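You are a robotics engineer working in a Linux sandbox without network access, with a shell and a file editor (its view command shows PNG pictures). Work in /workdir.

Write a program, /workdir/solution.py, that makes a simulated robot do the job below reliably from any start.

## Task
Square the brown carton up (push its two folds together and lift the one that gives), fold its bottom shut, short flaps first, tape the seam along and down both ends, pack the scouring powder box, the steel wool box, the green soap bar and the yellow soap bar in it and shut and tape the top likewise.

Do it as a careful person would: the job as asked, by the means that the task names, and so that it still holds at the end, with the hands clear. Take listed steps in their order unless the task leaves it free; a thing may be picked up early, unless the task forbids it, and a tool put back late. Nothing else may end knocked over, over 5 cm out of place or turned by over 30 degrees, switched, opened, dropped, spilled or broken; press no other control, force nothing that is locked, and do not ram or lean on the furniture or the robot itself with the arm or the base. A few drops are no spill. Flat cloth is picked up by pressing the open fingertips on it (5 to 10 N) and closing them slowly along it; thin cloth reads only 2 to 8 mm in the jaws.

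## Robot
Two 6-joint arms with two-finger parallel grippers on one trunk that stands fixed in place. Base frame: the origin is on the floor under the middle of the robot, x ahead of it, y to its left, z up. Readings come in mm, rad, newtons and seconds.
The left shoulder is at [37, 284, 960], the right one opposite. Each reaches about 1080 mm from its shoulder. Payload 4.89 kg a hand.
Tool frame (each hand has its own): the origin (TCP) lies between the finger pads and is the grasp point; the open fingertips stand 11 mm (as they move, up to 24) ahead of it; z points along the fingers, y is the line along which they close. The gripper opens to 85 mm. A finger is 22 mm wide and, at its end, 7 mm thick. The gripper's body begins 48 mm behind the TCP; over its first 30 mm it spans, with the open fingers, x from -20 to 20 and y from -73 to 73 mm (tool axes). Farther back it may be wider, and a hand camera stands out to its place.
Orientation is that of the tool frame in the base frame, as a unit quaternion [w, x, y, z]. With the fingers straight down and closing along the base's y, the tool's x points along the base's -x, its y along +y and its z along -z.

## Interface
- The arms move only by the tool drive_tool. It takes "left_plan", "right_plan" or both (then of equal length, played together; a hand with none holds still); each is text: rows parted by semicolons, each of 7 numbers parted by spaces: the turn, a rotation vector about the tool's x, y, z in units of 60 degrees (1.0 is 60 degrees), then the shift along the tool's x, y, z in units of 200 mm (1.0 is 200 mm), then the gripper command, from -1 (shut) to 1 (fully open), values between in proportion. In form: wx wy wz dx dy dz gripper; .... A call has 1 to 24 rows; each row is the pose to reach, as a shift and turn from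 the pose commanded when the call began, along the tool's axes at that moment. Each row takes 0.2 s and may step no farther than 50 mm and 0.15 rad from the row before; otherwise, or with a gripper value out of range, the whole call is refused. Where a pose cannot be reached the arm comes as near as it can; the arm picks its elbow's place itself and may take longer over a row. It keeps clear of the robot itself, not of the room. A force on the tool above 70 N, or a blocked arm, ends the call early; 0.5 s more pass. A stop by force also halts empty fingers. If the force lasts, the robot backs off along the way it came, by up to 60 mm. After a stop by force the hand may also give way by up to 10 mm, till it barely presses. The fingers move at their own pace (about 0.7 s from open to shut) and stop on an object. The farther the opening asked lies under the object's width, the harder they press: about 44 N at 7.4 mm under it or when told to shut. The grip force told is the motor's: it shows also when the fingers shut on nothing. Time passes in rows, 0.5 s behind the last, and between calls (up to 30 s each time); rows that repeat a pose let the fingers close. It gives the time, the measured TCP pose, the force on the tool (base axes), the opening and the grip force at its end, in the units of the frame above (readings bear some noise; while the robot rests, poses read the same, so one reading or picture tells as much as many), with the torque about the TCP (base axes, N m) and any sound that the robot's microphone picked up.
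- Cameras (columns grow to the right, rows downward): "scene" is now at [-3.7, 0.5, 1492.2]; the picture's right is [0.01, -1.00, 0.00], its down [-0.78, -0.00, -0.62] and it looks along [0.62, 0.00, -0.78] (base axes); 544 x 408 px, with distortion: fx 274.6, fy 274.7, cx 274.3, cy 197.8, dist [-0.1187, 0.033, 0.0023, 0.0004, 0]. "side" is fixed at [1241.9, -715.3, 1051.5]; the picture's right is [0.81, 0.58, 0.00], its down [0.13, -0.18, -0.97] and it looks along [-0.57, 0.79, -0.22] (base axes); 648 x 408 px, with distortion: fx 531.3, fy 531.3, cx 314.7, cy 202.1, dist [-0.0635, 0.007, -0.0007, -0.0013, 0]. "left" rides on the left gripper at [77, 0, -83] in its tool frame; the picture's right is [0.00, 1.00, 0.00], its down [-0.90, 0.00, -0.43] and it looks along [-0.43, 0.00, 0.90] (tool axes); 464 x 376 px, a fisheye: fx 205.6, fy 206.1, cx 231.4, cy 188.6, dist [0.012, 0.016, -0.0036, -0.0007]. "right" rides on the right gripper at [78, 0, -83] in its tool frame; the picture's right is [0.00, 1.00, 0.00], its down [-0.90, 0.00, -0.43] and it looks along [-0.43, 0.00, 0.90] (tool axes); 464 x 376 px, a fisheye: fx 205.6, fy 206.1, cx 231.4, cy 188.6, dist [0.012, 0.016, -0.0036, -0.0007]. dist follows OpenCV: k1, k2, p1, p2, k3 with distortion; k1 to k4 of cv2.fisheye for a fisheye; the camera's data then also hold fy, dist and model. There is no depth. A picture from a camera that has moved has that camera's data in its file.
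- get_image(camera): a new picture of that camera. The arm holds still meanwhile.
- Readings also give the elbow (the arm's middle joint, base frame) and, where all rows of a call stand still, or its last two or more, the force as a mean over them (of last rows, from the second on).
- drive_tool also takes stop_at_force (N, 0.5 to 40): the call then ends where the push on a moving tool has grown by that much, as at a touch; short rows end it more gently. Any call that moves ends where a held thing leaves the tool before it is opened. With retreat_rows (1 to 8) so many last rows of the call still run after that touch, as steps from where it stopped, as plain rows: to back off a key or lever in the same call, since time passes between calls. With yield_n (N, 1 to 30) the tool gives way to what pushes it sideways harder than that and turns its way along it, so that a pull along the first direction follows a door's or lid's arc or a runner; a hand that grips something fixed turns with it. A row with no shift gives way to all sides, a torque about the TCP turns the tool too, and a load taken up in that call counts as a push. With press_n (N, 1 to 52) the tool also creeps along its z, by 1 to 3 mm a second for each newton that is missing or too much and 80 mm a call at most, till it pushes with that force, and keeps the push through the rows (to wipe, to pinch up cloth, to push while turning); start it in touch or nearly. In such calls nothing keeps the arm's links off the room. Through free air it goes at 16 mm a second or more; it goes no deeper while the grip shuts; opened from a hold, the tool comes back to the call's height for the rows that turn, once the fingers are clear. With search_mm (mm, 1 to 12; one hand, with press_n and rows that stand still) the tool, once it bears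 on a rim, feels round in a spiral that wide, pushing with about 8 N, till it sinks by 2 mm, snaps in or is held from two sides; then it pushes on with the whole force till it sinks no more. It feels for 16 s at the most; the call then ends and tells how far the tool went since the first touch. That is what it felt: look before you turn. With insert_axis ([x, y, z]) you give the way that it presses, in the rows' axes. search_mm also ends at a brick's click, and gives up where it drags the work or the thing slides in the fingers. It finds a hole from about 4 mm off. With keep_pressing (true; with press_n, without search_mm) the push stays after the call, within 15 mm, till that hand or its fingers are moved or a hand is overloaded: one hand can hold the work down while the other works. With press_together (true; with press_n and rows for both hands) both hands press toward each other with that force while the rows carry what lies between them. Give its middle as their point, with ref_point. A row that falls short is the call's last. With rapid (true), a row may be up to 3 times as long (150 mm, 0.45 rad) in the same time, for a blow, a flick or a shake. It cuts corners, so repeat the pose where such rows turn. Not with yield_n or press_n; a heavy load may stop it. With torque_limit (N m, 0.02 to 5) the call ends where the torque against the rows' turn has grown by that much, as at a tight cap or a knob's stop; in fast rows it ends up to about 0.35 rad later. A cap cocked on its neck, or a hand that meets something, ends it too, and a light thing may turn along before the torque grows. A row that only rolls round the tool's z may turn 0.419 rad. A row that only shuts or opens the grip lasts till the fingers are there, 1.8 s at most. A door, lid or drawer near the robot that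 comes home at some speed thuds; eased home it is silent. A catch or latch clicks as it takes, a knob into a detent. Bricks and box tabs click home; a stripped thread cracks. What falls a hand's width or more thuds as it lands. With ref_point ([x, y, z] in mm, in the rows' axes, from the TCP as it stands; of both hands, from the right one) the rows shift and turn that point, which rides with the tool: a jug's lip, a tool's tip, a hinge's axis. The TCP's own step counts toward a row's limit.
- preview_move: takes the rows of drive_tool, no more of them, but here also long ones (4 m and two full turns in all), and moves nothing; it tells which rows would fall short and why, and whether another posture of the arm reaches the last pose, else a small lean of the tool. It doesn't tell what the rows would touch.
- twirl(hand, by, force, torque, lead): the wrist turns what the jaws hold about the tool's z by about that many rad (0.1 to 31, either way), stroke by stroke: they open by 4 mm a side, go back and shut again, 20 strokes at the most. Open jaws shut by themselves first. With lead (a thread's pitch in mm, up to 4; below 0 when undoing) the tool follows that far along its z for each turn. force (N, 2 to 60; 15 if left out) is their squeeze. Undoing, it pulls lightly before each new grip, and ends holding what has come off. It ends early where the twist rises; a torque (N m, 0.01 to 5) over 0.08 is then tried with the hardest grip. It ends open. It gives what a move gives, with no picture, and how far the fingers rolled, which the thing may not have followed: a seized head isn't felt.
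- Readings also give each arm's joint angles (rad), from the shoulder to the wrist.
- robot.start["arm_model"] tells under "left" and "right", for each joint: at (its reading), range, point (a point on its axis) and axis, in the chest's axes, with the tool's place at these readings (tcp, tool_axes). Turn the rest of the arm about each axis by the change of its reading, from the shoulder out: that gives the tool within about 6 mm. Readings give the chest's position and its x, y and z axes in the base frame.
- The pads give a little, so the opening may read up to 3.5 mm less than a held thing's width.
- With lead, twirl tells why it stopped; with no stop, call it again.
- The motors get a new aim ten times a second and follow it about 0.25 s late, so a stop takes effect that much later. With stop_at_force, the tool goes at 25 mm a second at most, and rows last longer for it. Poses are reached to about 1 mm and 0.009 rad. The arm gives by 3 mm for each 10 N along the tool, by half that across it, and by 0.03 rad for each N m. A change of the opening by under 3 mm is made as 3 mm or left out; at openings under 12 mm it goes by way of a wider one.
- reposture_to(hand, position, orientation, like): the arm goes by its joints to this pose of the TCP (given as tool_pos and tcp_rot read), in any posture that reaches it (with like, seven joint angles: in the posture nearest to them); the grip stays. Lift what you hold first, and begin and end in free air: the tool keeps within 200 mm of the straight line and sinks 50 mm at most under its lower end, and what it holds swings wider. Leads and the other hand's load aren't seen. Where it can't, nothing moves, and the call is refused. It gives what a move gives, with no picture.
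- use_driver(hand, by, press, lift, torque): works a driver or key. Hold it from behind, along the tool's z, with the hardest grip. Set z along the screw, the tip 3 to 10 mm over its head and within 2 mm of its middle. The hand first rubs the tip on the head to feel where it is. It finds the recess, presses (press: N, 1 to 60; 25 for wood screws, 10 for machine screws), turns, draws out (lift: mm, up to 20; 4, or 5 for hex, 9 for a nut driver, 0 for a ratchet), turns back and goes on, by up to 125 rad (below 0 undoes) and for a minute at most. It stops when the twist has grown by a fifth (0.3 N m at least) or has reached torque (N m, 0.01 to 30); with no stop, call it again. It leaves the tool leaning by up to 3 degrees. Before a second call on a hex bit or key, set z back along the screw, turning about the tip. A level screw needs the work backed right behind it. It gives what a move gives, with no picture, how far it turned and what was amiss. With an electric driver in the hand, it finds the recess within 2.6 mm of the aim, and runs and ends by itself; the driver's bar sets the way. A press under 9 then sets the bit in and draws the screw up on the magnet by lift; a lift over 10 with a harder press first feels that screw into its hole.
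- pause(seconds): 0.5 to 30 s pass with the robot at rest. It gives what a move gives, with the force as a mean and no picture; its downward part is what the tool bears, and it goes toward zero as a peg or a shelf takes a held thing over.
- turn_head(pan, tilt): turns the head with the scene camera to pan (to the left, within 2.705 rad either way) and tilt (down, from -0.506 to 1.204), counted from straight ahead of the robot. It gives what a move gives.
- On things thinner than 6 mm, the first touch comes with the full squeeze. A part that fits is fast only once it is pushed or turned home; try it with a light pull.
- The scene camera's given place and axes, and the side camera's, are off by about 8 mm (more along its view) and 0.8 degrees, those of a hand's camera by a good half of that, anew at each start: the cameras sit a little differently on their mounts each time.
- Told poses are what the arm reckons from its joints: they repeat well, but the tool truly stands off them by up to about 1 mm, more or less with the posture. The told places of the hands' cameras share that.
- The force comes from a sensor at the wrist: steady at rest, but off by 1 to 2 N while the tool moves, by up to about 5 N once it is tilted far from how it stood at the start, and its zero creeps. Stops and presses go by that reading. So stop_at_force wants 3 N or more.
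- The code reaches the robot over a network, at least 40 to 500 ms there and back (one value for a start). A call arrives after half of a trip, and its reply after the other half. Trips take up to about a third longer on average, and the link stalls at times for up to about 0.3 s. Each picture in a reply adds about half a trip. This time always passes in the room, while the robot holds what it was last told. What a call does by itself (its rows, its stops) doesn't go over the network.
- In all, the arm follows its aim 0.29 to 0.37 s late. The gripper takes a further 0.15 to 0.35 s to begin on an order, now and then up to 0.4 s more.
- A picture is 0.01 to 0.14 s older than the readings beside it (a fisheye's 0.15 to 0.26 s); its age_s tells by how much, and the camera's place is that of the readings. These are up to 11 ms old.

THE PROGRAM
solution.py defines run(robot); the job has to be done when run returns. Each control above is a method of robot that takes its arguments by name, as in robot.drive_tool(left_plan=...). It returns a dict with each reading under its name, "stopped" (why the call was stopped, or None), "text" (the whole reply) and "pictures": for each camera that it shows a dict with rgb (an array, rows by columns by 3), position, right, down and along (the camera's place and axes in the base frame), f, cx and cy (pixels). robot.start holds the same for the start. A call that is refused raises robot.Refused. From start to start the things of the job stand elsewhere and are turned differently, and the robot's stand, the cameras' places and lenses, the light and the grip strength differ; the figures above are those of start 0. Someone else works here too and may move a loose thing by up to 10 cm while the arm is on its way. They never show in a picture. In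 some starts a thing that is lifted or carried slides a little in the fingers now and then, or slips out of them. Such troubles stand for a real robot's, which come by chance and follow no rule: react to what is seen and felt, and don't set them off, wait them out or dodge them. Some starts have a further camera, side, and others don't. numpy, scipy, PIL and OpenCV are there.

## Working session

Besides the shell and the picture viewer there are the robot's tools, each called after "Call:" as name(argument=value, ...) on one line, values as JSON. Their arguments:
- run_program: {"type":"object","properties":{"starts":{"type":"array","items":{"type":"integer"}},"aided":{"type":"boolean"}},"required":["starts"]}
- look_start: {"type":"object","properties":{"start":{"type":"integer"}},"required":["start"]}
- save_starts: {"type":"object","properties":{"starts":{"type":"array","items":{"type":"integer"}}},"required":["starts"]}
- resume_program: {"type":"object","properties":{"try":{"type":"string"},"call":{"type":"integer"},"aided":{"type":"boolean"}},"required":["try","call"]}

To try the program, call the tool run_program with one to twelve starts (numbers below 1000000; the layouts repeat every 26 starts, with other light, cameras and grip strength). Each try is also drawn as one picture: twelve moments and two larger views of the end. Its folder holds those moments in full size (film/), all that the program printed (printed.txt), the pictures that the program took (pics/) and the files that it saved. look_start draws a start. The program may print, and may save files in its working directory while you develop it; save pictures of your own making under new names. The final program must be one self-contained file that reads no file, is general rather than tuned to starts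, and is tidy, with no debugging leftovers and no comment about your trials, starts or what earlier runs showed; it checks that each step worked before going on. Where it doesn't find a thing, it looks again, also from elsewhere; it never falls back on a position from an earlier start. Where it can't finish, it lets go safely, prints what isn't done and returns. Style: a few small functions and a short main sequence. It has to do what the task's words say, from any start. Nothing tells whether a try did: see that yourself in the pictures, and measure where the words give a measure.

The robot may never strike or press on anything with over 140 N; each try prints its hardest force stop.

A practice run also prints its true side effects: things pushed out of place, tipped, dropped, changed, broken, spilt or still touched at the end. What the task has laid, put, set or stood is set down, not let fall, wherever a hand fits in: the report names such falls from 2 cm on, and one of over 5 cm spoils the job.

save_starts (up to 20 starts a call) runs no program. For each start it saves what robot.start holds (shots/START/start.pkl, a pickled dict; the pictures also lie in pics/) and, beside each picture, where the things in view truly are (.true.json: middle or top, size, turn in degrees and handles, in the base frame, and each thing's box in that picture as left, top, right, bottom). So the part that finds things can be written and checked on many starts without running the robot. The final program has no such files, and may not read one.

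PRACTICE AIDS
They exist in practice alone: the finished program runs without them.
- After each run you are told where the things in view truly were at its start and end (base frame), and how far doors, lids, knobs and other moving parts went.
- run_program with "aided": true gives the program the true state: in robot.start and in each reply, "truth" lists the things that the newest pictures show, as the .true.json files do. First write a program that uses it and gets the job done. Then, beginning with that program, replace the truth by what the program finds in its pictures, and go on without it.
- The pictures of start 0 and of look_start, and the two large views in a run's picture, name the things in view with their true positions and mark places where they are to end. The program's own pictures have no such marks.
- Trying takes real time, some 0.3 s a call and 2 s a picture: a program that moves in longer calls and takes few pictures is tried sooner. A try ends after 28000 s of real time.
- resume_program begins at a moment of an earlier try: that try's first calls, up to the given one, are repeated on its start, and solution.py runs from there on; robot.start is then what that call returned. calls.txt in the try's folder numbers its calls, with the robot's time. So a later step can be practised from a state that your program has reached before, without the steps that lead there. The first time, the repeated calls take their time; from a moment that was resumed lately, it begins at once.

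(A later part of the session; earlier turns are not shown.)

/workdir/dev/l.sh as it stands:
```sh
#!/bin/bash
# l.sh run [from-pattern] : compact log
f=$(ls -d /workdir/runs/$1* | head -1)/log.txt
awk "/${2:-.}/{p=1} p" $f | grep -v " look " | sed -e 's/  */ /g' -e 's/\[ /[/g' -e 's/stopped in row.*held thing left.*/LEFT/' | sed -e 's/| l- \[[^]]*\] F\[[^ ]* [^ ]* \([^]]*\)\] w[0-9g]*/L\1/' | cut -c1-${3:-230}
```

```bash
cd /workdir && cat src/b_vis.py src/c_things.py
```

```text
# ---------------------------------------------------------------- pictures


def ramp(value, low, high):
    return np.clip((value - low) / (high - low), 0, 1)


class Picture:
    """A camera picture that can be read at points of the room."""

    def __init__(self, data, correction=(0, 0, 0)):
        self.data = data
        self.axes = np.array([data['right'], data['down'], data['along']])
        self.eye = data['position'] + correction @ self.axes
        self.rgb = cv2.GaussianBlur(np.asarray(data['rgb'], np.float32), (0, 0), 0.6) / 255

    def project(self, points):
        ray = (points - self.eye) @ self.axes.T
        k, across = self.data['dist'], norm(ray[..., :2], axis=-1) + 1e-9
        off = np.arctan2(across, ray[..., 2])
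        if self.data['model'] == 'fisheye':
            scale = off * np.polyval([*k[::-1], 1], off ** 2) / across
            x, y = ray[..., 0] * scale, ray[..., 1] * scale
            seen = off < 1.09
        else:
            a, b = (ray[..., i] / np.maximum(ray[..., 2], 1) for i in (0, 1))
            r2 = a * a + b * b
            scale = np.polyval([k[4], k[1], k[0], 1], r2)
            x = a * scale + 2 * k[2] * a * b + k[3] * (r2 + 2 * a * a)
            y = b * scale + 2 * k[3] * a * b + k[2] * (r2 + 2 * b * b)
            seen = off < 1.05
        pixel = np.stack([self.data['cx'] + self.data['f'] * x, self.data['cy'] + self.data['fy'] * y], -1)
        return np.where(seen[..., None], pixel, -9).astype(np.float32)

    def colours(self, points):
        """Colours at a two-dimensional array of points; NaN outside the picture."""
        return cv2.remap(self.rgb, self.project(points), None, cv2.INTER_LINEAR, borderValue=(np.nan,) * 3)


def hsv(colours):
    return np.moveaxis(cv2.cvtColor(np.nan_to_num(colours), cv2.COLOR_RGB2HSV), -1, 0)


def tint(hue, width, saturation):
    """A measure from 0 to 1 of how well colours have a hue and at least a saturation."""
    def likeness(colours):
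        h, s, v = hsv(colours)
        return (ramp(abs((h - hue + 180) % 360 - 180), 1.4 * width, 0.6 * width)
                * ramp(s, saturation - 0.08, saturation + 0.08) * ramp(v, 0.06, 0.14))
    return likeness


RED, AMBER, BLUE, BROWN = tint(0, 11, 0.5), tint(33, 12, 0.56), tint(216, 16, 0.36), tint(32, 20, 0.22)


def dark(colours):
    return ramp(hsv(colours)[2], 0.55, 0.3)


def robot_grey(colours):
    _, s, v = hsv(colours)
    return ramp(v, 0.3, 0.2) * ramp(s * v, 0.09, 0.05)


def card(colours):
    """Brown that is lighter and fuller than most of the brown in view, which is the table's."""
    _, s, v = hsv(colours)
    brown = BROWN(colours)
    common = brown >= min(0.5, brown.max())
    return brown * ramp(s / (np.median(s[common]) + 0.01) + v / (np.median(v[common]) + 0.01), 1.9, 2.4)


def white(colours):
    _, s, v = hsv(colours)
    return ramp(s, 0.3, 0.18) * ramp(v, 0.4, 0.6)


CELL = 4
GROUND = np.stack(np.meshgrid(np.arange(100, 1900, CELL), np.arange(-1100, 1000, CELL), 0, indexing='ij'), -1)[:, :, 0]


def spot(pictures, height, patches, yaws, near=(800, 0), within=800):
    """Finds a level pattern of patches (likeness, outline, weight); gives its score and x, y, yaw."""
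    reach = int(max(norm(outline[:, :2], axis=1).max() for _, outline, _ in patches) / CELL) + 2
    i, j = np.nonzero(norm(GROUND[..., :2] - near[:2], axis=-1) < within + reach * CELL)
    ground = GROUND[i.min():i.max(), j.min():j.max()]
    allowed = norm(ground[..., :2] - near[:2], axis=-1) < within
    views = [picture.colours(ground + height * Z) for picture in pictures]
    weights = [1 - robot_grey(view) for view in views]
    maps = {like: np.float32(sum(like(v) * w for v, w in zip(views, weights)) / np.maximum(sum(weights), 0.5))
            for like, _, _ in patches}
    best = (-np.inf, None)
    for yaw in yaws:
        kernels = {like: 0 for like in maps}
        for like, outline, weight in patches:
            corners = np.int32((at(turn(Z, yaw), outline)[:, 1::-1] / CELL + reach) * 16)
            mask = cv2.fillPoly(np.zeros((2 * reach + 1,) * 2, np.float32), [corners], 1, shift=4)
            kernels[like] += mask * weight / mask.sum()
        score = sum(cv2.filter2D(maps[like], -1, kernels[like], borderType=cv2.BORDER_CONSTANT) for like in maps)
        score *= allowed
        if score.max() > best[0]:
            best = (score.max(), np.array([*ground.reshape(-1, 3)[score.argmax(), :2], yaw], float))
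    return best


def point_counts(faces, pitch):
    return np.concatenate([1 + norm(face - np.roll(face, -1, 0), axis=1) // pitch for face in faces]).astype(int)


def edge_points(faces, counts):
    """Points along the faces' edges, the edges' directions and the middles of their faces."""
    starts, ends = np.vstack(faces), np.vstack([np.roll(face, -1, 0) for face in faces])
    middles = np.vstack([face * 0 + face.mean(0) for face in faces])
    edge = np.repeat(np.arange(len(starts)), counts)
    share = np.concatenate([(np.arange(n) + 0.5) / n for n in counts])[:, None]
    return starts[edge] + share * (ends - starts)[edge], (ends - starts)[edge], middles[edge]


def hidden(points, eye, faces):
    """Which points lie behind one of the faces."""
    result = np.zeros(len(points), bool)
    for face in faces:
        normal = unit(np.cross(face[1] - face[0], face[2] - face[1]))
        behind = (points - face[0]) @ normal * np.sign((eye - face[0]) @ normal) < -1
        sides = (points - eye) @ unit(np.cross(face - eye, np.roll(face, -1, 0) - eye)).T
        result |= behind & ((sides > 0.3).all(1) | (sides < -0.3).all(1))
    return result


OFFSETS = np.arange(-90, 91) * 0.0025


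def edge_profiles(picture, points, normals, like, contrast):
    """For each edge point, how much each offset along its outward normal looks like that edge."""
    reach = norm(points - picture.eye, axis=1)[:, None, None] * OFFSETS[:, None]
    colours = picture.colours(points[:, None] + normals[:, None] * reach)
    inner, outer = np.roll(colours, 3, 1), np.roll(colours, -3, 1)
    change = np.log((inner + 0.05) / (outer + 0.05))
    light = change.mean(-1, keepdims=True)
    step = np.tanh(3 * abs(light[..., 0]) + 6 * norm(change - light, axis=-1))
    profiles = np.nan_to_num(like(inner) * (contrast * step + (1 - contrast) * (1 - like(outer))))
    profiles[:, :4] = profiles[:, -4:] = 0
    return profiles


def fit(pictures, shape, guess, spread, like, contrast=0.0, pitch=8):
    """Adjusts the numbers of shape(*numbers), a list of faces, till its edges lie on the pictures' edges.

    Gives the mean edge score and the numbers.
    """
    numbers, spread = np.array(guess, float), np.array(spread, float)
    draws = np.random.default_rng(0).standard_normal((8, 600, len(numbers)))
    counts = point_counts(shape(*numbers), pitch)
    for scale in (1, 0.4, 0.12):
        faces = shape(*numbers)
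        points, ways, middles = edge_points(faces, counts)
        slopes = np.stack([edge_points(shape(*numbers + 0.01 * d), counts)[0] - points for d in np.diag(spread)], -1)
        profiles, gains = [], []
        for picture in pictures:
            ray = points - picture.eye
            normals = unit(np.cross(ray, ways))
            normals *= np.sign(np.sum(normals * (points - middles), 1, keepdims=True))
            seen = ~hidden(points + 2.5 * unit(middles - points), picture.eye, faces)
            seen &= np.isfinite(picture.colours(points[None])[0, :, 0])
            if seen.any():
                profiles.append(edge_profiles(picture, points[seen], normals[seen], like, contrast))
                gains.append(np.einsum('mi,mik->mk', normals / norm(ray, axis=1, keepdims=True), slopes)[seen])
        if not profiles:
            return 0.0, numbers
        profiles, gains = np.vstack(profiles), np.vstack(gains) * 100 / 0.0025
        mean, root = np.zeros(len(numbers)), scale * np.eye(len(numbers))
        for draw in draws:
            tries = mean + draw @ root.T
            blurred = gaussian_filter1d(profiles, 0.7 + 0.2 * np.median(norm(gains @ root, axis=1)), axis=1)
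            index = np.clip(np.rint(tries @ gains.T).astype(int) + 90, 0, 180)
            score = blurred[np.arange(len(gains)), index].mean(1)
            score -= 0.002 * np.sum(((numbers - guess) / spread + tries) ** 2, 1)
            best = tries[np.argsort(-score)[:40]]
            mean = best.mean(0)
            root = np.linalg.cholesky(np.atleast_2d(np.cov(best.T)) + 0.08 * root @ root.T)
        numbers += mean * spread
    index = np.clip(np.rint(gains @ mean).astype(int) + 90, 2, 178)
    return np.max([profiles[np.arange(len(gains)), index + d] for d in (-2, 0, 2)], 0).mean(), numbers


# ---------------------------------------------------------------- what the things look like

PADS = [face for side in (43.2, -43.2) for face in (
    np.array([(x, side, z) for x, z in ((11, -25.3), (11, 6.7), (8, 11), (-8, 11), (-11, 6.7), (-11, -25.3))]),
    plate((11, side, -25.3), (0, 0.16 * side, 0), (0, 0, 32)))]

GOODS = {'scouring powder box': ((22, 9, 0.44), (100, 55, 38)),
         'steel wool box': ((268, 22, 0.26), (80, 55, 36)),
         'green soap bar': ((135, 25, 0.26), (85, 52, 30)),
         'yellow soap bar': ((54, 10, 0.34), (85, 52, 30))}
TABLE, TRAY, FLAT = (1200, 800, 0), (210, 260, 13), (370, 253, 8)
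LEAFLET = plate((-210, 0, 0), (420, 0, 0), (0, 124, 265))
TRAY_FLOOR = 4

# The tape gun lies on its side plate; x points to its head, z is up.
HUB, ROLLER = np.array([36, 7, 55.0]), np.array([141.5, -50.5, 29])
HANDLE = block((-152, -29, 14), (-27, -9, 44))
GUN = HANDLE + [disc(*HUB, 37)]

# The erected carton's frame lies amid its walls; x runs along its seams, z toward its top.
OUTSIDE = np.array([114, 79, 52.5])
TUBE, OPEN_BOX, SHUT_BOX = ((-OUTSIDE - bottom * Z, OUTSIDE + top * Z) for bottom, top in ((74, 74), (0, 74), (0, 0)))
LYING, UPSIDE_DOWN = turn(X, -90), turn(X, 180)

COVERS = {'robot': [((-200, -560, 650), (170, 560, 800)), ((-10, -490, 800), (130, 490, 1020)),
                    ((-110, -45, 800), (10, 45, 1420)), ((-150, -100, 1450), (60, 100, 1650))],
          'table': [((-600, -400, -60), (600, 400, 0))],
          'clutter, wall and shelf': [((-600, 130, 0), (600, 400, 65)), ((-1500, 400, -700), (1500, 600, 1500)),
                                      ((-600, 60, 715), (900, 420, 1500))],
          'leaflet': [((-210, 0, 0), (210, 100, 297))],
          'tray': [((-105, -130, 0), (105, 130, 15))],
          'flat carton': [((0, -127, 0), (370, 127, 12)), ((370, -65, 0), (410, 65, 12))],
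          'gun': [((-20, -62, 0), (154, 62, 58)), ((-153, -30, 0), (-20, -8, 46))],
          **{name: [((-a / 2, -b / 2, 0), (a / 2, b / 2, c))] for name, (_, (a, b, c)) in GOODS.items()}}


def rectangle(length, width, z=0):
    return plate((-length / 2, -width / 2, z), (length, 0, 0), (0, width, 0))


def box(size):
    return block((-size[0] / 2, -size[1] / 2, 0), (size[0] / 2, size[1] / 2, size[2]))


def patch(like, length, width, margin):
    """The pattern of a rectangle that has a look which its surroundings lack."""
    share = length * width / ((length + 2 * margin) * (width + 2 * margin))
    return [(like, rectangle(length, width), 1 / (1 - share)),
            (like, rectangle(length + 2 * margin, width + 2 * margin), -1 / (1 - share))]


def best_fit(pictures, shape, guess, spread, like, **options):
    """The best of several fits from guesses round the given one."""
    guesses = guess + np.random.default_rng(1).standard_normal((5, len(guess))) * spread * 0.8
    return max((fit(pictures, shape, g, spread, like, **options) for g in [guess, *guesses]), key=lambda f: f[0])


def camera_correction(picture, tool):
    """How far a hand camera truly sits from its told place, in its own axes, judged by the open finger pads."""
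    score, offset = best_fit([picture], lambda *offset: [at(tool @ shift(offset), face) for face in PADS],
                             np.zeros(3), (4, 4, 5), dark, contrast=1, pitch=2)
    return score, picture.axes @ tool[:3, :3] @ -offset


def settle(pictures, faces, height, guess, spread, like, **options):
    """Fits the faces of a rigid thing that stands at a height; gives the edge score and its frame."""
    score, (x, y, yaw) = best_fit(pictures, lambda x, y, yaw: [at(level(x, y, height, yaw), f) for f in faces],
                                  guess, spread, like, **options)
    return score, level(x, y, height, yaw)


def find_table(pictures, table):
    _, guess = spot(pictures, table, patch(BROWN, *TABLE[:2], 60), range(0, 180, 3), (950, 0), 700)
    return settle(pictures, [rectangle(*TABLE)], table, guess, (20, 20, 2), BROWN, contrast=0.5, pitch=25)


def find_leaflet(pictures, table):
    foot = [(white, plate((-205, 0, 0), (410, 0, 0), (0, 20, 0)), 1),
            (BROWN, plate((-250, -30, 0), (500, 0, 0), (0, 22, 0)), 1)]
    _, guess = spot(pictures, table[2, 3] + 5, foot, range(0, 360, 4), table[:3, 3], 280)
    return settle(pictures, [LEAFLET], table[2, 3], guess, (25, 25, 4), white, contrast=0.7, pitch=15)


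def find_tray(pictures, height, near, within):
    _, guess = spot(pictures, height + 8, patch(BLUE, *TRAY[:2], 25), range(0, 180, 6), near, within)
    return settle(pictures, [rectangle(*TRAY)], height, guess, (12, 12, 5), BLUE)


def find_flat_carton(pictures, height, near, within):
    """The flat carton's frame has its origin on fold A, the one nearer to the slots, and x toward fold C."""
    _, guess = spot(pictures, height + 8, patch(card, *FLAT[:2], 25), range(0, 180, 5), near, within)
    score, middle = settle(pictures, [rectangle(*FLAT)], height, guess, (14, 14, 5), BROWN, contrast=1)

    def slots(frame):
        across = [[(150 + d, y, 9) for d in range(-14, 15)] for y in (*range(-115, -55, 4), *range(58, 118, 4))]
        light = np.vstack([picture.colours(at(frame, across)).mean(-1) for picture in pictures])
        return np.nansum(np.minimum(1 - light.min(1) / np.minimum(light[:, 0], light[:, -1]), 0.4))

    return score, max((middle @ turn(Z, a) @ shift(-FLAT[0] / 2, 0, 0) for a in (0, 180)), key=slots)


def find_gun(pictures, height, near, within):
    pattern = [(RED, disc(*HUB, 32), 0.5), (AMBER, disc(*HUB, 54), 0.5), (AMBER, disc(*HUB, 37), -0.25),
               (RED, plate((-150, -36, 0), (120, 0, 0), (0, 34, 0)), 0.5)]
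    _, guess = spot(pictures, height + 50, pattern, range(0, 360, 8), near, within)
    return settle(pictures, GUN, height, guess, (10, 10, 8), RED, pitch=4)


def find_good(name, pictures, height, near, within):
    (hue, width, saturation), size = GOODS[name]

    def wrapper(colours):
        return np.maximum(tint(hue, width, 0.6 * saturation)(colours), white(colours))

    pattern = [(tint(hue, width, saturation), rectangle(*size), 2), *patch(wrapper, *size[:2], 12)]
    _, guess = spot(pictures, height + TRAY_FLOOR + size[2], pattern, range(0, 180, 10), near, within)
    return settle(pictures, box(size), height + TRAY_FLOOR, guess, (8, 8, 8), wrapper, contrast=0.7, pitch=4)


def carton_faces(frame, extent, corner=90):
    """The walls with their open flaps, and the ends that are shut; corner is the angle at fold A."""
    slant, walls = turn(Z, -corner), 8 / (1 + abs(cosd(corner)))
    along, across = 220 * X + walls * at(slant, Y), 150 * at(slant, X) - walls * Y
    low, high = (plate(end[2] * Z - (along + across) / 2, along, across) for end in extent)
    walls = [np.array([low[i - 1], low[i], high[i], high[i - 1]]) for i in range(4)]
    return [at(frame, face) for face in walls + [end for end in (low, high) if abs(end[0, 2]) == OUTSIDE[2]]]


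def rested(frame, extent, height, corner=90):
    """The frame of the carton, raised or lowered till its lowest point is at a height."""
    return shift(0, 0, height - np.min(carton_faces(frame, extent, corner), (0, 1))[2]) @ frame


def find_carton(pictures, height, guess, extent, corner, doubt):
    """Fits the carton on the side that the guess rests on; doubt is how far place and corner may be off."""
    def frame(x, y, yaw, corner):
        return rested(shift(x, y, 0) @ turn(Z, yaw, guess[:3, 3]) @ guess, extent, height, corner)

    score, numbers = best_fit(pictures, lambda *numbers: carton_faces(frame(*numbers), extent, numbers[3]),
                              np.array([0, 0, 0, corner]), (doubt[0], doubt[0], doubt[0] / 3, doubt[1]),
                              BROWN, contrast=1)
    return score, frame(*numbers), numbers[3]
```

```bash
cd /workdir && dev/l.sh 053_start1 "STEP 8" 150 | awk '/STEP 9/{exit} {print}' | head -70; dev/l.sh 053_start1 "STEP 18" 150 | awk '/STEP 19/{exit} {print}' | grep -v "^#" 
```

```text
STEP 8 tape the bottom call 138 t=377
#139 t=381 L10.4 | r10 [1033 -408 943] F[1. 1. -0.1] w85 
 find gun 0.70 (1070 -424 15.2) e(-1 1 0.2)
#141 t=387 L10.5 | r24 [1034 -454 812] F[1.1 1.4 0.1] w50 
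 find gun 0.77 (1071 -423 15.3) e(-1 1 0.3)
#143 t=388 L10.2 | r1 [1035 -453 806] F[0.9 1.2 0.3] w50 
#144 t=391 L10.2 | r2 [1035 -453 761] F[0.6 1.1 0.2] w50 
#145 t=392 L10.4 | r3 [1035 -453 762] F[2.1 1.1 1.7] w22g36 
#146 t=394 L10.3 | r6 [1035 -453 810] F[0.9 1.2 -4.2] w22g36 
#147 t=395 | l2 [697 -151 929] F[4.3 0.2 14.4] w77g5 
#148 t=403 L14.7 | r24 [1028 -340 1006] F[0.9 2. -3.8] w22g36 
#149 t=406 L14.4 | r11 [949 -214 1048] F[0.7 2. -3. ] w22g35 
 in hand 0.59135276 [1. 2. 2.2]
#151 t=408 L14.3 | r4 [936 -208 1049] F[0.5 2.1 -2.9] w22g36 
#152 t=410 L14.5 | r3 [930 -207 1049] F[1. 2.1 -3.2] w22g36 
#153 t=411 L14.4 | r3 [926 -206 1049] F[0.8 2. -3.1] w22g36 
#154 t=412 L14.4 | r3 [921 -205 1049] F[1.1 1.9 -3.2] w22g36 
#155 t=413 L14.4 | r3 [917 -204 1050] F[3.4 1.4 -2.5] w22g36 
#156 t=415 L14.7 | r3 [914 -203 1050] F[4.5 0.9 -2.7] w22g36 
#157 t=416 L14.8 | r3 [914 -204 1050] F[5.3 1. -2.5] w22g37 
#158 t=418 L14.5 | r4 [913 -203 1061] F[4.3 1.3 -3.1] w22g36 rip
#159 t=419 L14.7 | r3 [912 -203 1062] F[5.7 0.8 -2.6] w22g36 
#160 t=421 L15.2 | r4 [912 -203 1073] F[4.6 0.6 -3.2] w22g36 rip
#161 t=422 L14.8 | r3 [910 -203 1074] F[5.8 0.7 -2.8] w22g36 
#162 t=424 L14.8 | r4 [910 -203 1086] F[5.1 0.8 -3.5] w22g35 
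 rolled riprip depth 20.1
#163 t=426 L14.1 | r7 [918 -204 1113] F[0.9 2.1 -3.2] w22g36 rip
#164 t=427 L14.3 | r5 [895 -199 1116] F[1.2 2. -1.8] w22g36 
#165 t=429 L12.9 | r3 [896 -199 1111] F[1. 2.3 -2. ] w22g36 
#166 t=430 L12.1 | r3 [895 -199 1110] F[2. 1.5 4.3] w22g36 rip
#167 t=431 L12.2 | r3 [895 -199 1110] F[1.8 1.7 5.4] w22g36 
#168 t=433 L12.2 | r4 [874 -193 1110] F[2.1 1.8 6.3] w22g36 
#169 t=434 L12.  | r4 [853 -188 1110] F[2.1 1.7 7.1] w22g36 rip
 rolled riprip depth 1.0
#170 t=436 | l1 [696 -150 951] F[0.2 0.2 -0.4] w74 LEFT
#171 t=437 | l1 [696 -150 951] F[0.1 0.2 -0.6] w74 
#172 t=440 | l12 [781 -97 986] F[0.9 -0.9 0.5] w60 
#173 t=442 | l7 [780 -104 933] F[-0.9 -0.9 14.9] w61g3 
#174 t=443 L15.1 | r4 [852 -187 1118] F[0.9 2.2 -3.3] w22g36 
#175 t=444 L15.  | r3 [853 -186 1112] F[0.5 2.2 -3. ] w22g36 
#176 t=446 L15.1 | r3 [852 -187 1110] F[0.4 1.8 -0.8] w22g35 
#177 t=447 L14.8 | r3 [852 -187 1110] F[0.9 1.5 4. ] w22g36 
#178 t=449 L14.8 | r7 [795 -172 1113] F[1.9 1.7 6.6] w22g36 rip
#179 t=451 L14.8 | r7 [738 -158 1111] F[1.9 2. 3.9] w22g36 rip
#180 t=453 L14.9 | r7 [681 -144 1106] F[2.3 2.4 3.5] w22g36 rip
#181 t=455 L14.9 | r3 [681 -144 1106] F[1.7 2.4 4. ] w22g36 
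#182 t=457 L14.7 | r7 [626 -129 1097] F[2. 1.8 5. ] w22g36 rip
#183 t=459 L14.9 | r7 [571 -116 1084] F[1.9 2.1 3.1] w22g36 rip
#184 t=460 L14.6 | r3 [571 -116 1084] F[0.4 2.2 5.5] w22g36 
 rolled ripripripriprip depth 3.1
#185 t=462 L14.7 | r7 [495 -96 1033] F[-0.9 2.5 -1.6] w22g36 rip
#186 t=464 L14.9 | r5 [483 -93 1008] F[1.5 1.8 -3.4] w22g36 
#187 t=465 L14.7 | r3 [486 -94 1008] F[-2.5 3.8 -3.2] w22g36 rip
#188 t=466 L14.7 | r3 [488 -94 1009] F[-3.6 3.4 -2.7] w22g36 
#189 t=468 L14.6 | r4 [488 -94 997] F[-3.4 3.7 -2.8] w22g36 rip
#190 t=469 L14.7 | r4 [488 -94 984] F[-3.3 3.9 -3.1] w22g36 
#191 t=471 L14.5 | r3 [488 -94 973] F[-3.4 3.9 -2.9] w22g35 rip
 rolled ripriprip depth -1.3
#192 t=473 L14.5 | r9 [520 -102 1013] F[-0.6 2.6 -3.9] w22g36 
#193 t=475 L14.6 | r5 [540 -107 1029] F[-0.8 3.1 -4.2] w22g35 snap
#194 t=476 L14.1 | r2 [519 -102 1047] F[1.4 2. -3.6] w22g36 
 cut ripripripsnap
#195 t=477 | l2 [789 -68 971] F[0.9 -1.2 0.5] w60 
STEP 18 tape the top call 343 t=896
 find gun 0.71 (1076 -424 15.3) 
 find gun 0.77 (1074 -423 15.7) e(-1 1 0.7)
 in hand 0.5506209 [1.7 0.1 4.9]
 rolled ripriprip depth 16.0
 rolled ripriprip depth 1.9
 rolled ripripripriprip depth 3.5
 RETRY 401 tape_seam the roller does not bear on the carton
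 find gun 0.71 (1076 -422 15.7) 
 find gun 0.77 (1077 -422 15.9) e(-1 1 0.9)
 in hand 0.59873825 [1. 0.1 1.5]
 RETRY 432 tape_seam the roller does not bear on the carton
 find gun 0.69 (1077 -422 16.3) e(-2 1 0.3)
 find gun 0.78 (1077 -421 16.5) e(-1 1 0.5)
 in hand 0.6139142 [0.5 1. 1.1]
 rolled ripriprip depth 26.0
 rolled ripriprip depth 2.4
 rolled ripripripriprip depth 4.4
 rolled ripriprip depth 19.3
 cut ripripripsnap, rip, snap, rip, snap, rip, snap, ripsnap
```

```bash
cd /workdir && for r in $(ls runs | tail -14); do [ -f runs/$r/log.txt ] && echo "$r: $(grep -E "rolled|in hand|RETRY" runs/$r/log.txt | sed -e 's/rip/r/g; s/   rolled//; s/ depth//; s/   in hand 0\.[0-9]*/ |/; s/RETRY.*/RETRY/' | tr '\n' ';')"; done;  dev/l.sh 053_start1 "STEP 18" 150 | awk '/^#35[5-9]|^#36[0-9]|^#38[0-9]|^#39[0-9]|^#42[0-9]|^#43[0-2]/{print}'
```

```text
044_start9: 
045_start0: 
046_start0: 
047_start0:  | [-0.4 -0.5  0.8];
048_start0: 
049_start0:    RETRY;
050_start0:  | [-0.5 -1.4  1.6];
051_start0:  | [ 2.3 -1.5  5.3];
052_start1:    RETRY;   RETRY;   RETRY;   RETRY;
052_start6:    RETRY;   RETRY;   RETRY;   RETRY;
052_start9:  | [ 4.4 -4.6 -0. ]; rrr 15.2; rrr 2.4; rrrrr 5.1; rrr 10.9;   RETRY; | [ 2.6 -3.  -0.2]; rrr 11.5; rrr 4.6; rrrrr 4.6; rrr 13.4;
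053_start1:  | [1.  2.  2.2]; rr 20.1; rr 1.0; rrrrr 3.1; rrr -1.3; | [1.7 0.1 4.9]; rrr 16.0; rrr 1.9; rrrrr 3.5;   RETRY; | [1.  0.1 1.5];   RETRY; | [0.5 1.  1.1]; rrr 26.0; rrr 2.4; rrrrr 4.4; rrr 19.3;
053_start34:    RETRY;   RETRY;   RETRY;   RETRY;
053_start6:    RETRY;   RETRY;   RETRY;   RETRY;   RETRY;
#356 t=929 L15.1 | r4 [928 -246 977] F[0.4 2.1 -2.9] w22g36 
#357 t=930 L15.2 | r3 [924 -244 977] F[0.5 2.1 -3.3] w22g36 
#358 t=932 L15.1 | r3 [919 -241 977] F[0.7 1.9 -2.9] w22g36 
#359 t=933 L15.  | r3 [915 -240 978] F[2.2 1.1 -2.8] w22g36 
#360 t=934 L15.4 | r3 [912 -239 977] F[4.1 0.3 -3.6] w22g36 
#361 t=936 L15.2 | r3 [910 -238 977] F[4.1 0.5 -2.5] w22g36 rip
#362 t=937 L15.4 | r3 [910 -238 977] F[4.8 0.1 -3.1] w22g36 
#363 t=938 L15.2 | r4 [909 -238 989] F[4.6 0.5 -3.8] w22g36 rip
#364 t=940 L15.3 | r3 [908 -237 990] F[5.5 0.3 -3.9] w22g36 
#365 t=941 L15.1 | r4 [908 -238 1001] F[5.5 0.5 -4. ] w22g36 
#366 t=942 L15.2 | r4 [908 -237 1012] F[5.3 0.1 -4.1] w22g36 rip
#367 t=945 L14.7 | r7 [912 -238 1041] F[0.5 2.1 -3.6] w22g36 
#368 t=946 L15.3 | r5 [890 -229 1044] F[0.7 2. -2.9] w22g36 
#369 t=948 L15.1 | r3 [890 -229 1039] F[0.3 2.1 -3. ] w22g35 
#380 t=966 L13.1 | r3 [849 -213 1037] F[0.6 2.3 -0.4] w22g36 
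#381 t=968 L13.2 | r3 [849 -213 1037] F[1.3 1.9 4.1] w22g36 
#382 t=970 L13.2 | r7 [795 -190 1039] F[1.8 1.8 4.2] w22g35 rip
#383 t=972 L13.5 | r7 [741 -167 1038] F[1.3 1.9 5.9] w22g36 rip
#384 t=974 L13.8 | r7 [687 -144 1033] F[1.5 1.7 3.8] w22g35 rip
#385 t=976 L13.3 | r7 [634 -121 1024] F[1.4 1.9 3.5] w22g36 rip
#386 t=978 L13.3 | r7 [583 -99 1011] F[1.8 1.4 2.9] w22g35 rip
#387 t=979 L13.1 | r3 [582 -99 1011] F[1.6 1.8 4.4] w22g36 
#388 t=981 L13.6 | r7 [511 -68 958] F[1.6 1.9 -3.4] w22g36 
#389 t=983 L13.6 | r5 [499 -62 935] F[1.5 2.2 -3.8] w22g36 
#390 t=984 L13.6 | r3 [503 -64 934] F[-0.2 2.9 -3.6] w22g36 
#391 t=986 L13.4 | r3 [504 -65 934] F[-3.3 4.2 -3.2] w22g36 rip
#392 t=987 L13.4 | r4 [504 -64 923] F[-3.3 3.6 -3. ] w22g36 rip
#393 t=989 L13.6 | r4 [505 -65 911] F[-2.3 3.7 -4. ] w22g36 
#394 t=990 | r3 [507 -66 910] F[0.5 2.4 -4. ] w22g36 LEFT
#395 t=991 | r1 [507 -66 914] F[-1.4 3.1 -4.1] w22g36 
#396 t=993 | r3 [509 -66 913] F[-1.2 2.9 -3.6] w22g36 
#397 t=994 | r3 [511 -67 913] F[-0.4 2.9 -4.1] w22g36 
#398 t=995 | r3 [514 -68 913] F[-0.6 2.9 -3.8] w22g36 
#399 t=996 | r3 [516 -69 913] F[-1.5 2.8 -3.7] w22g36 
#420 t=1049 | l7 [701 -148 854] F[-2.2 2.7 13.6] w77g6 
#421 t=1057 L14.  | r24 [1000 -322 1002] F[0.6 1.7 -3.4] w22g36 
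#422 t=1059 L13.6 | r5 [942 -249 974] F[0.5 1.9 -2.8] w22g36 
#424 t=1060 L13.8 | r4 [930 -244 976] F[3.3 0.9 -3. ] w22g35 
#425 t=1062 L13.8 | r3 [926 -242 976] F[5.8 -0.1 -3.6] w22g36 rip
#426 t=1063 L13.9 | r3 [924 -241 976] F[6.9 -0.5 -3.1] w22g36 
#427 t=1064 L14.1 | r3 [921 -240 976] F[7.1 -0.5 -3.8] w23g36 
#428 t=1066 L13.7 | r3 [920 -239 976] F[7.5 -0.5 -2.8] w23g35 
#429 t=1067 L13.9 | r3 [918 -239 976] F[7.4 -0.3 -2.3] w23g36 
#430 t=1068 L14.  | r3 [916 -238 977] F[8.1 -0.8 -2.4] w23g36 
#431 t=1069 L13.9 | r3 [915 -238 976] F[8. -0.7 -3.4] w23g36 
#432 t=1071 L14.1 | r3 [914 -238 977] F[8.6 -0.3 -3.2] w24g36 
```

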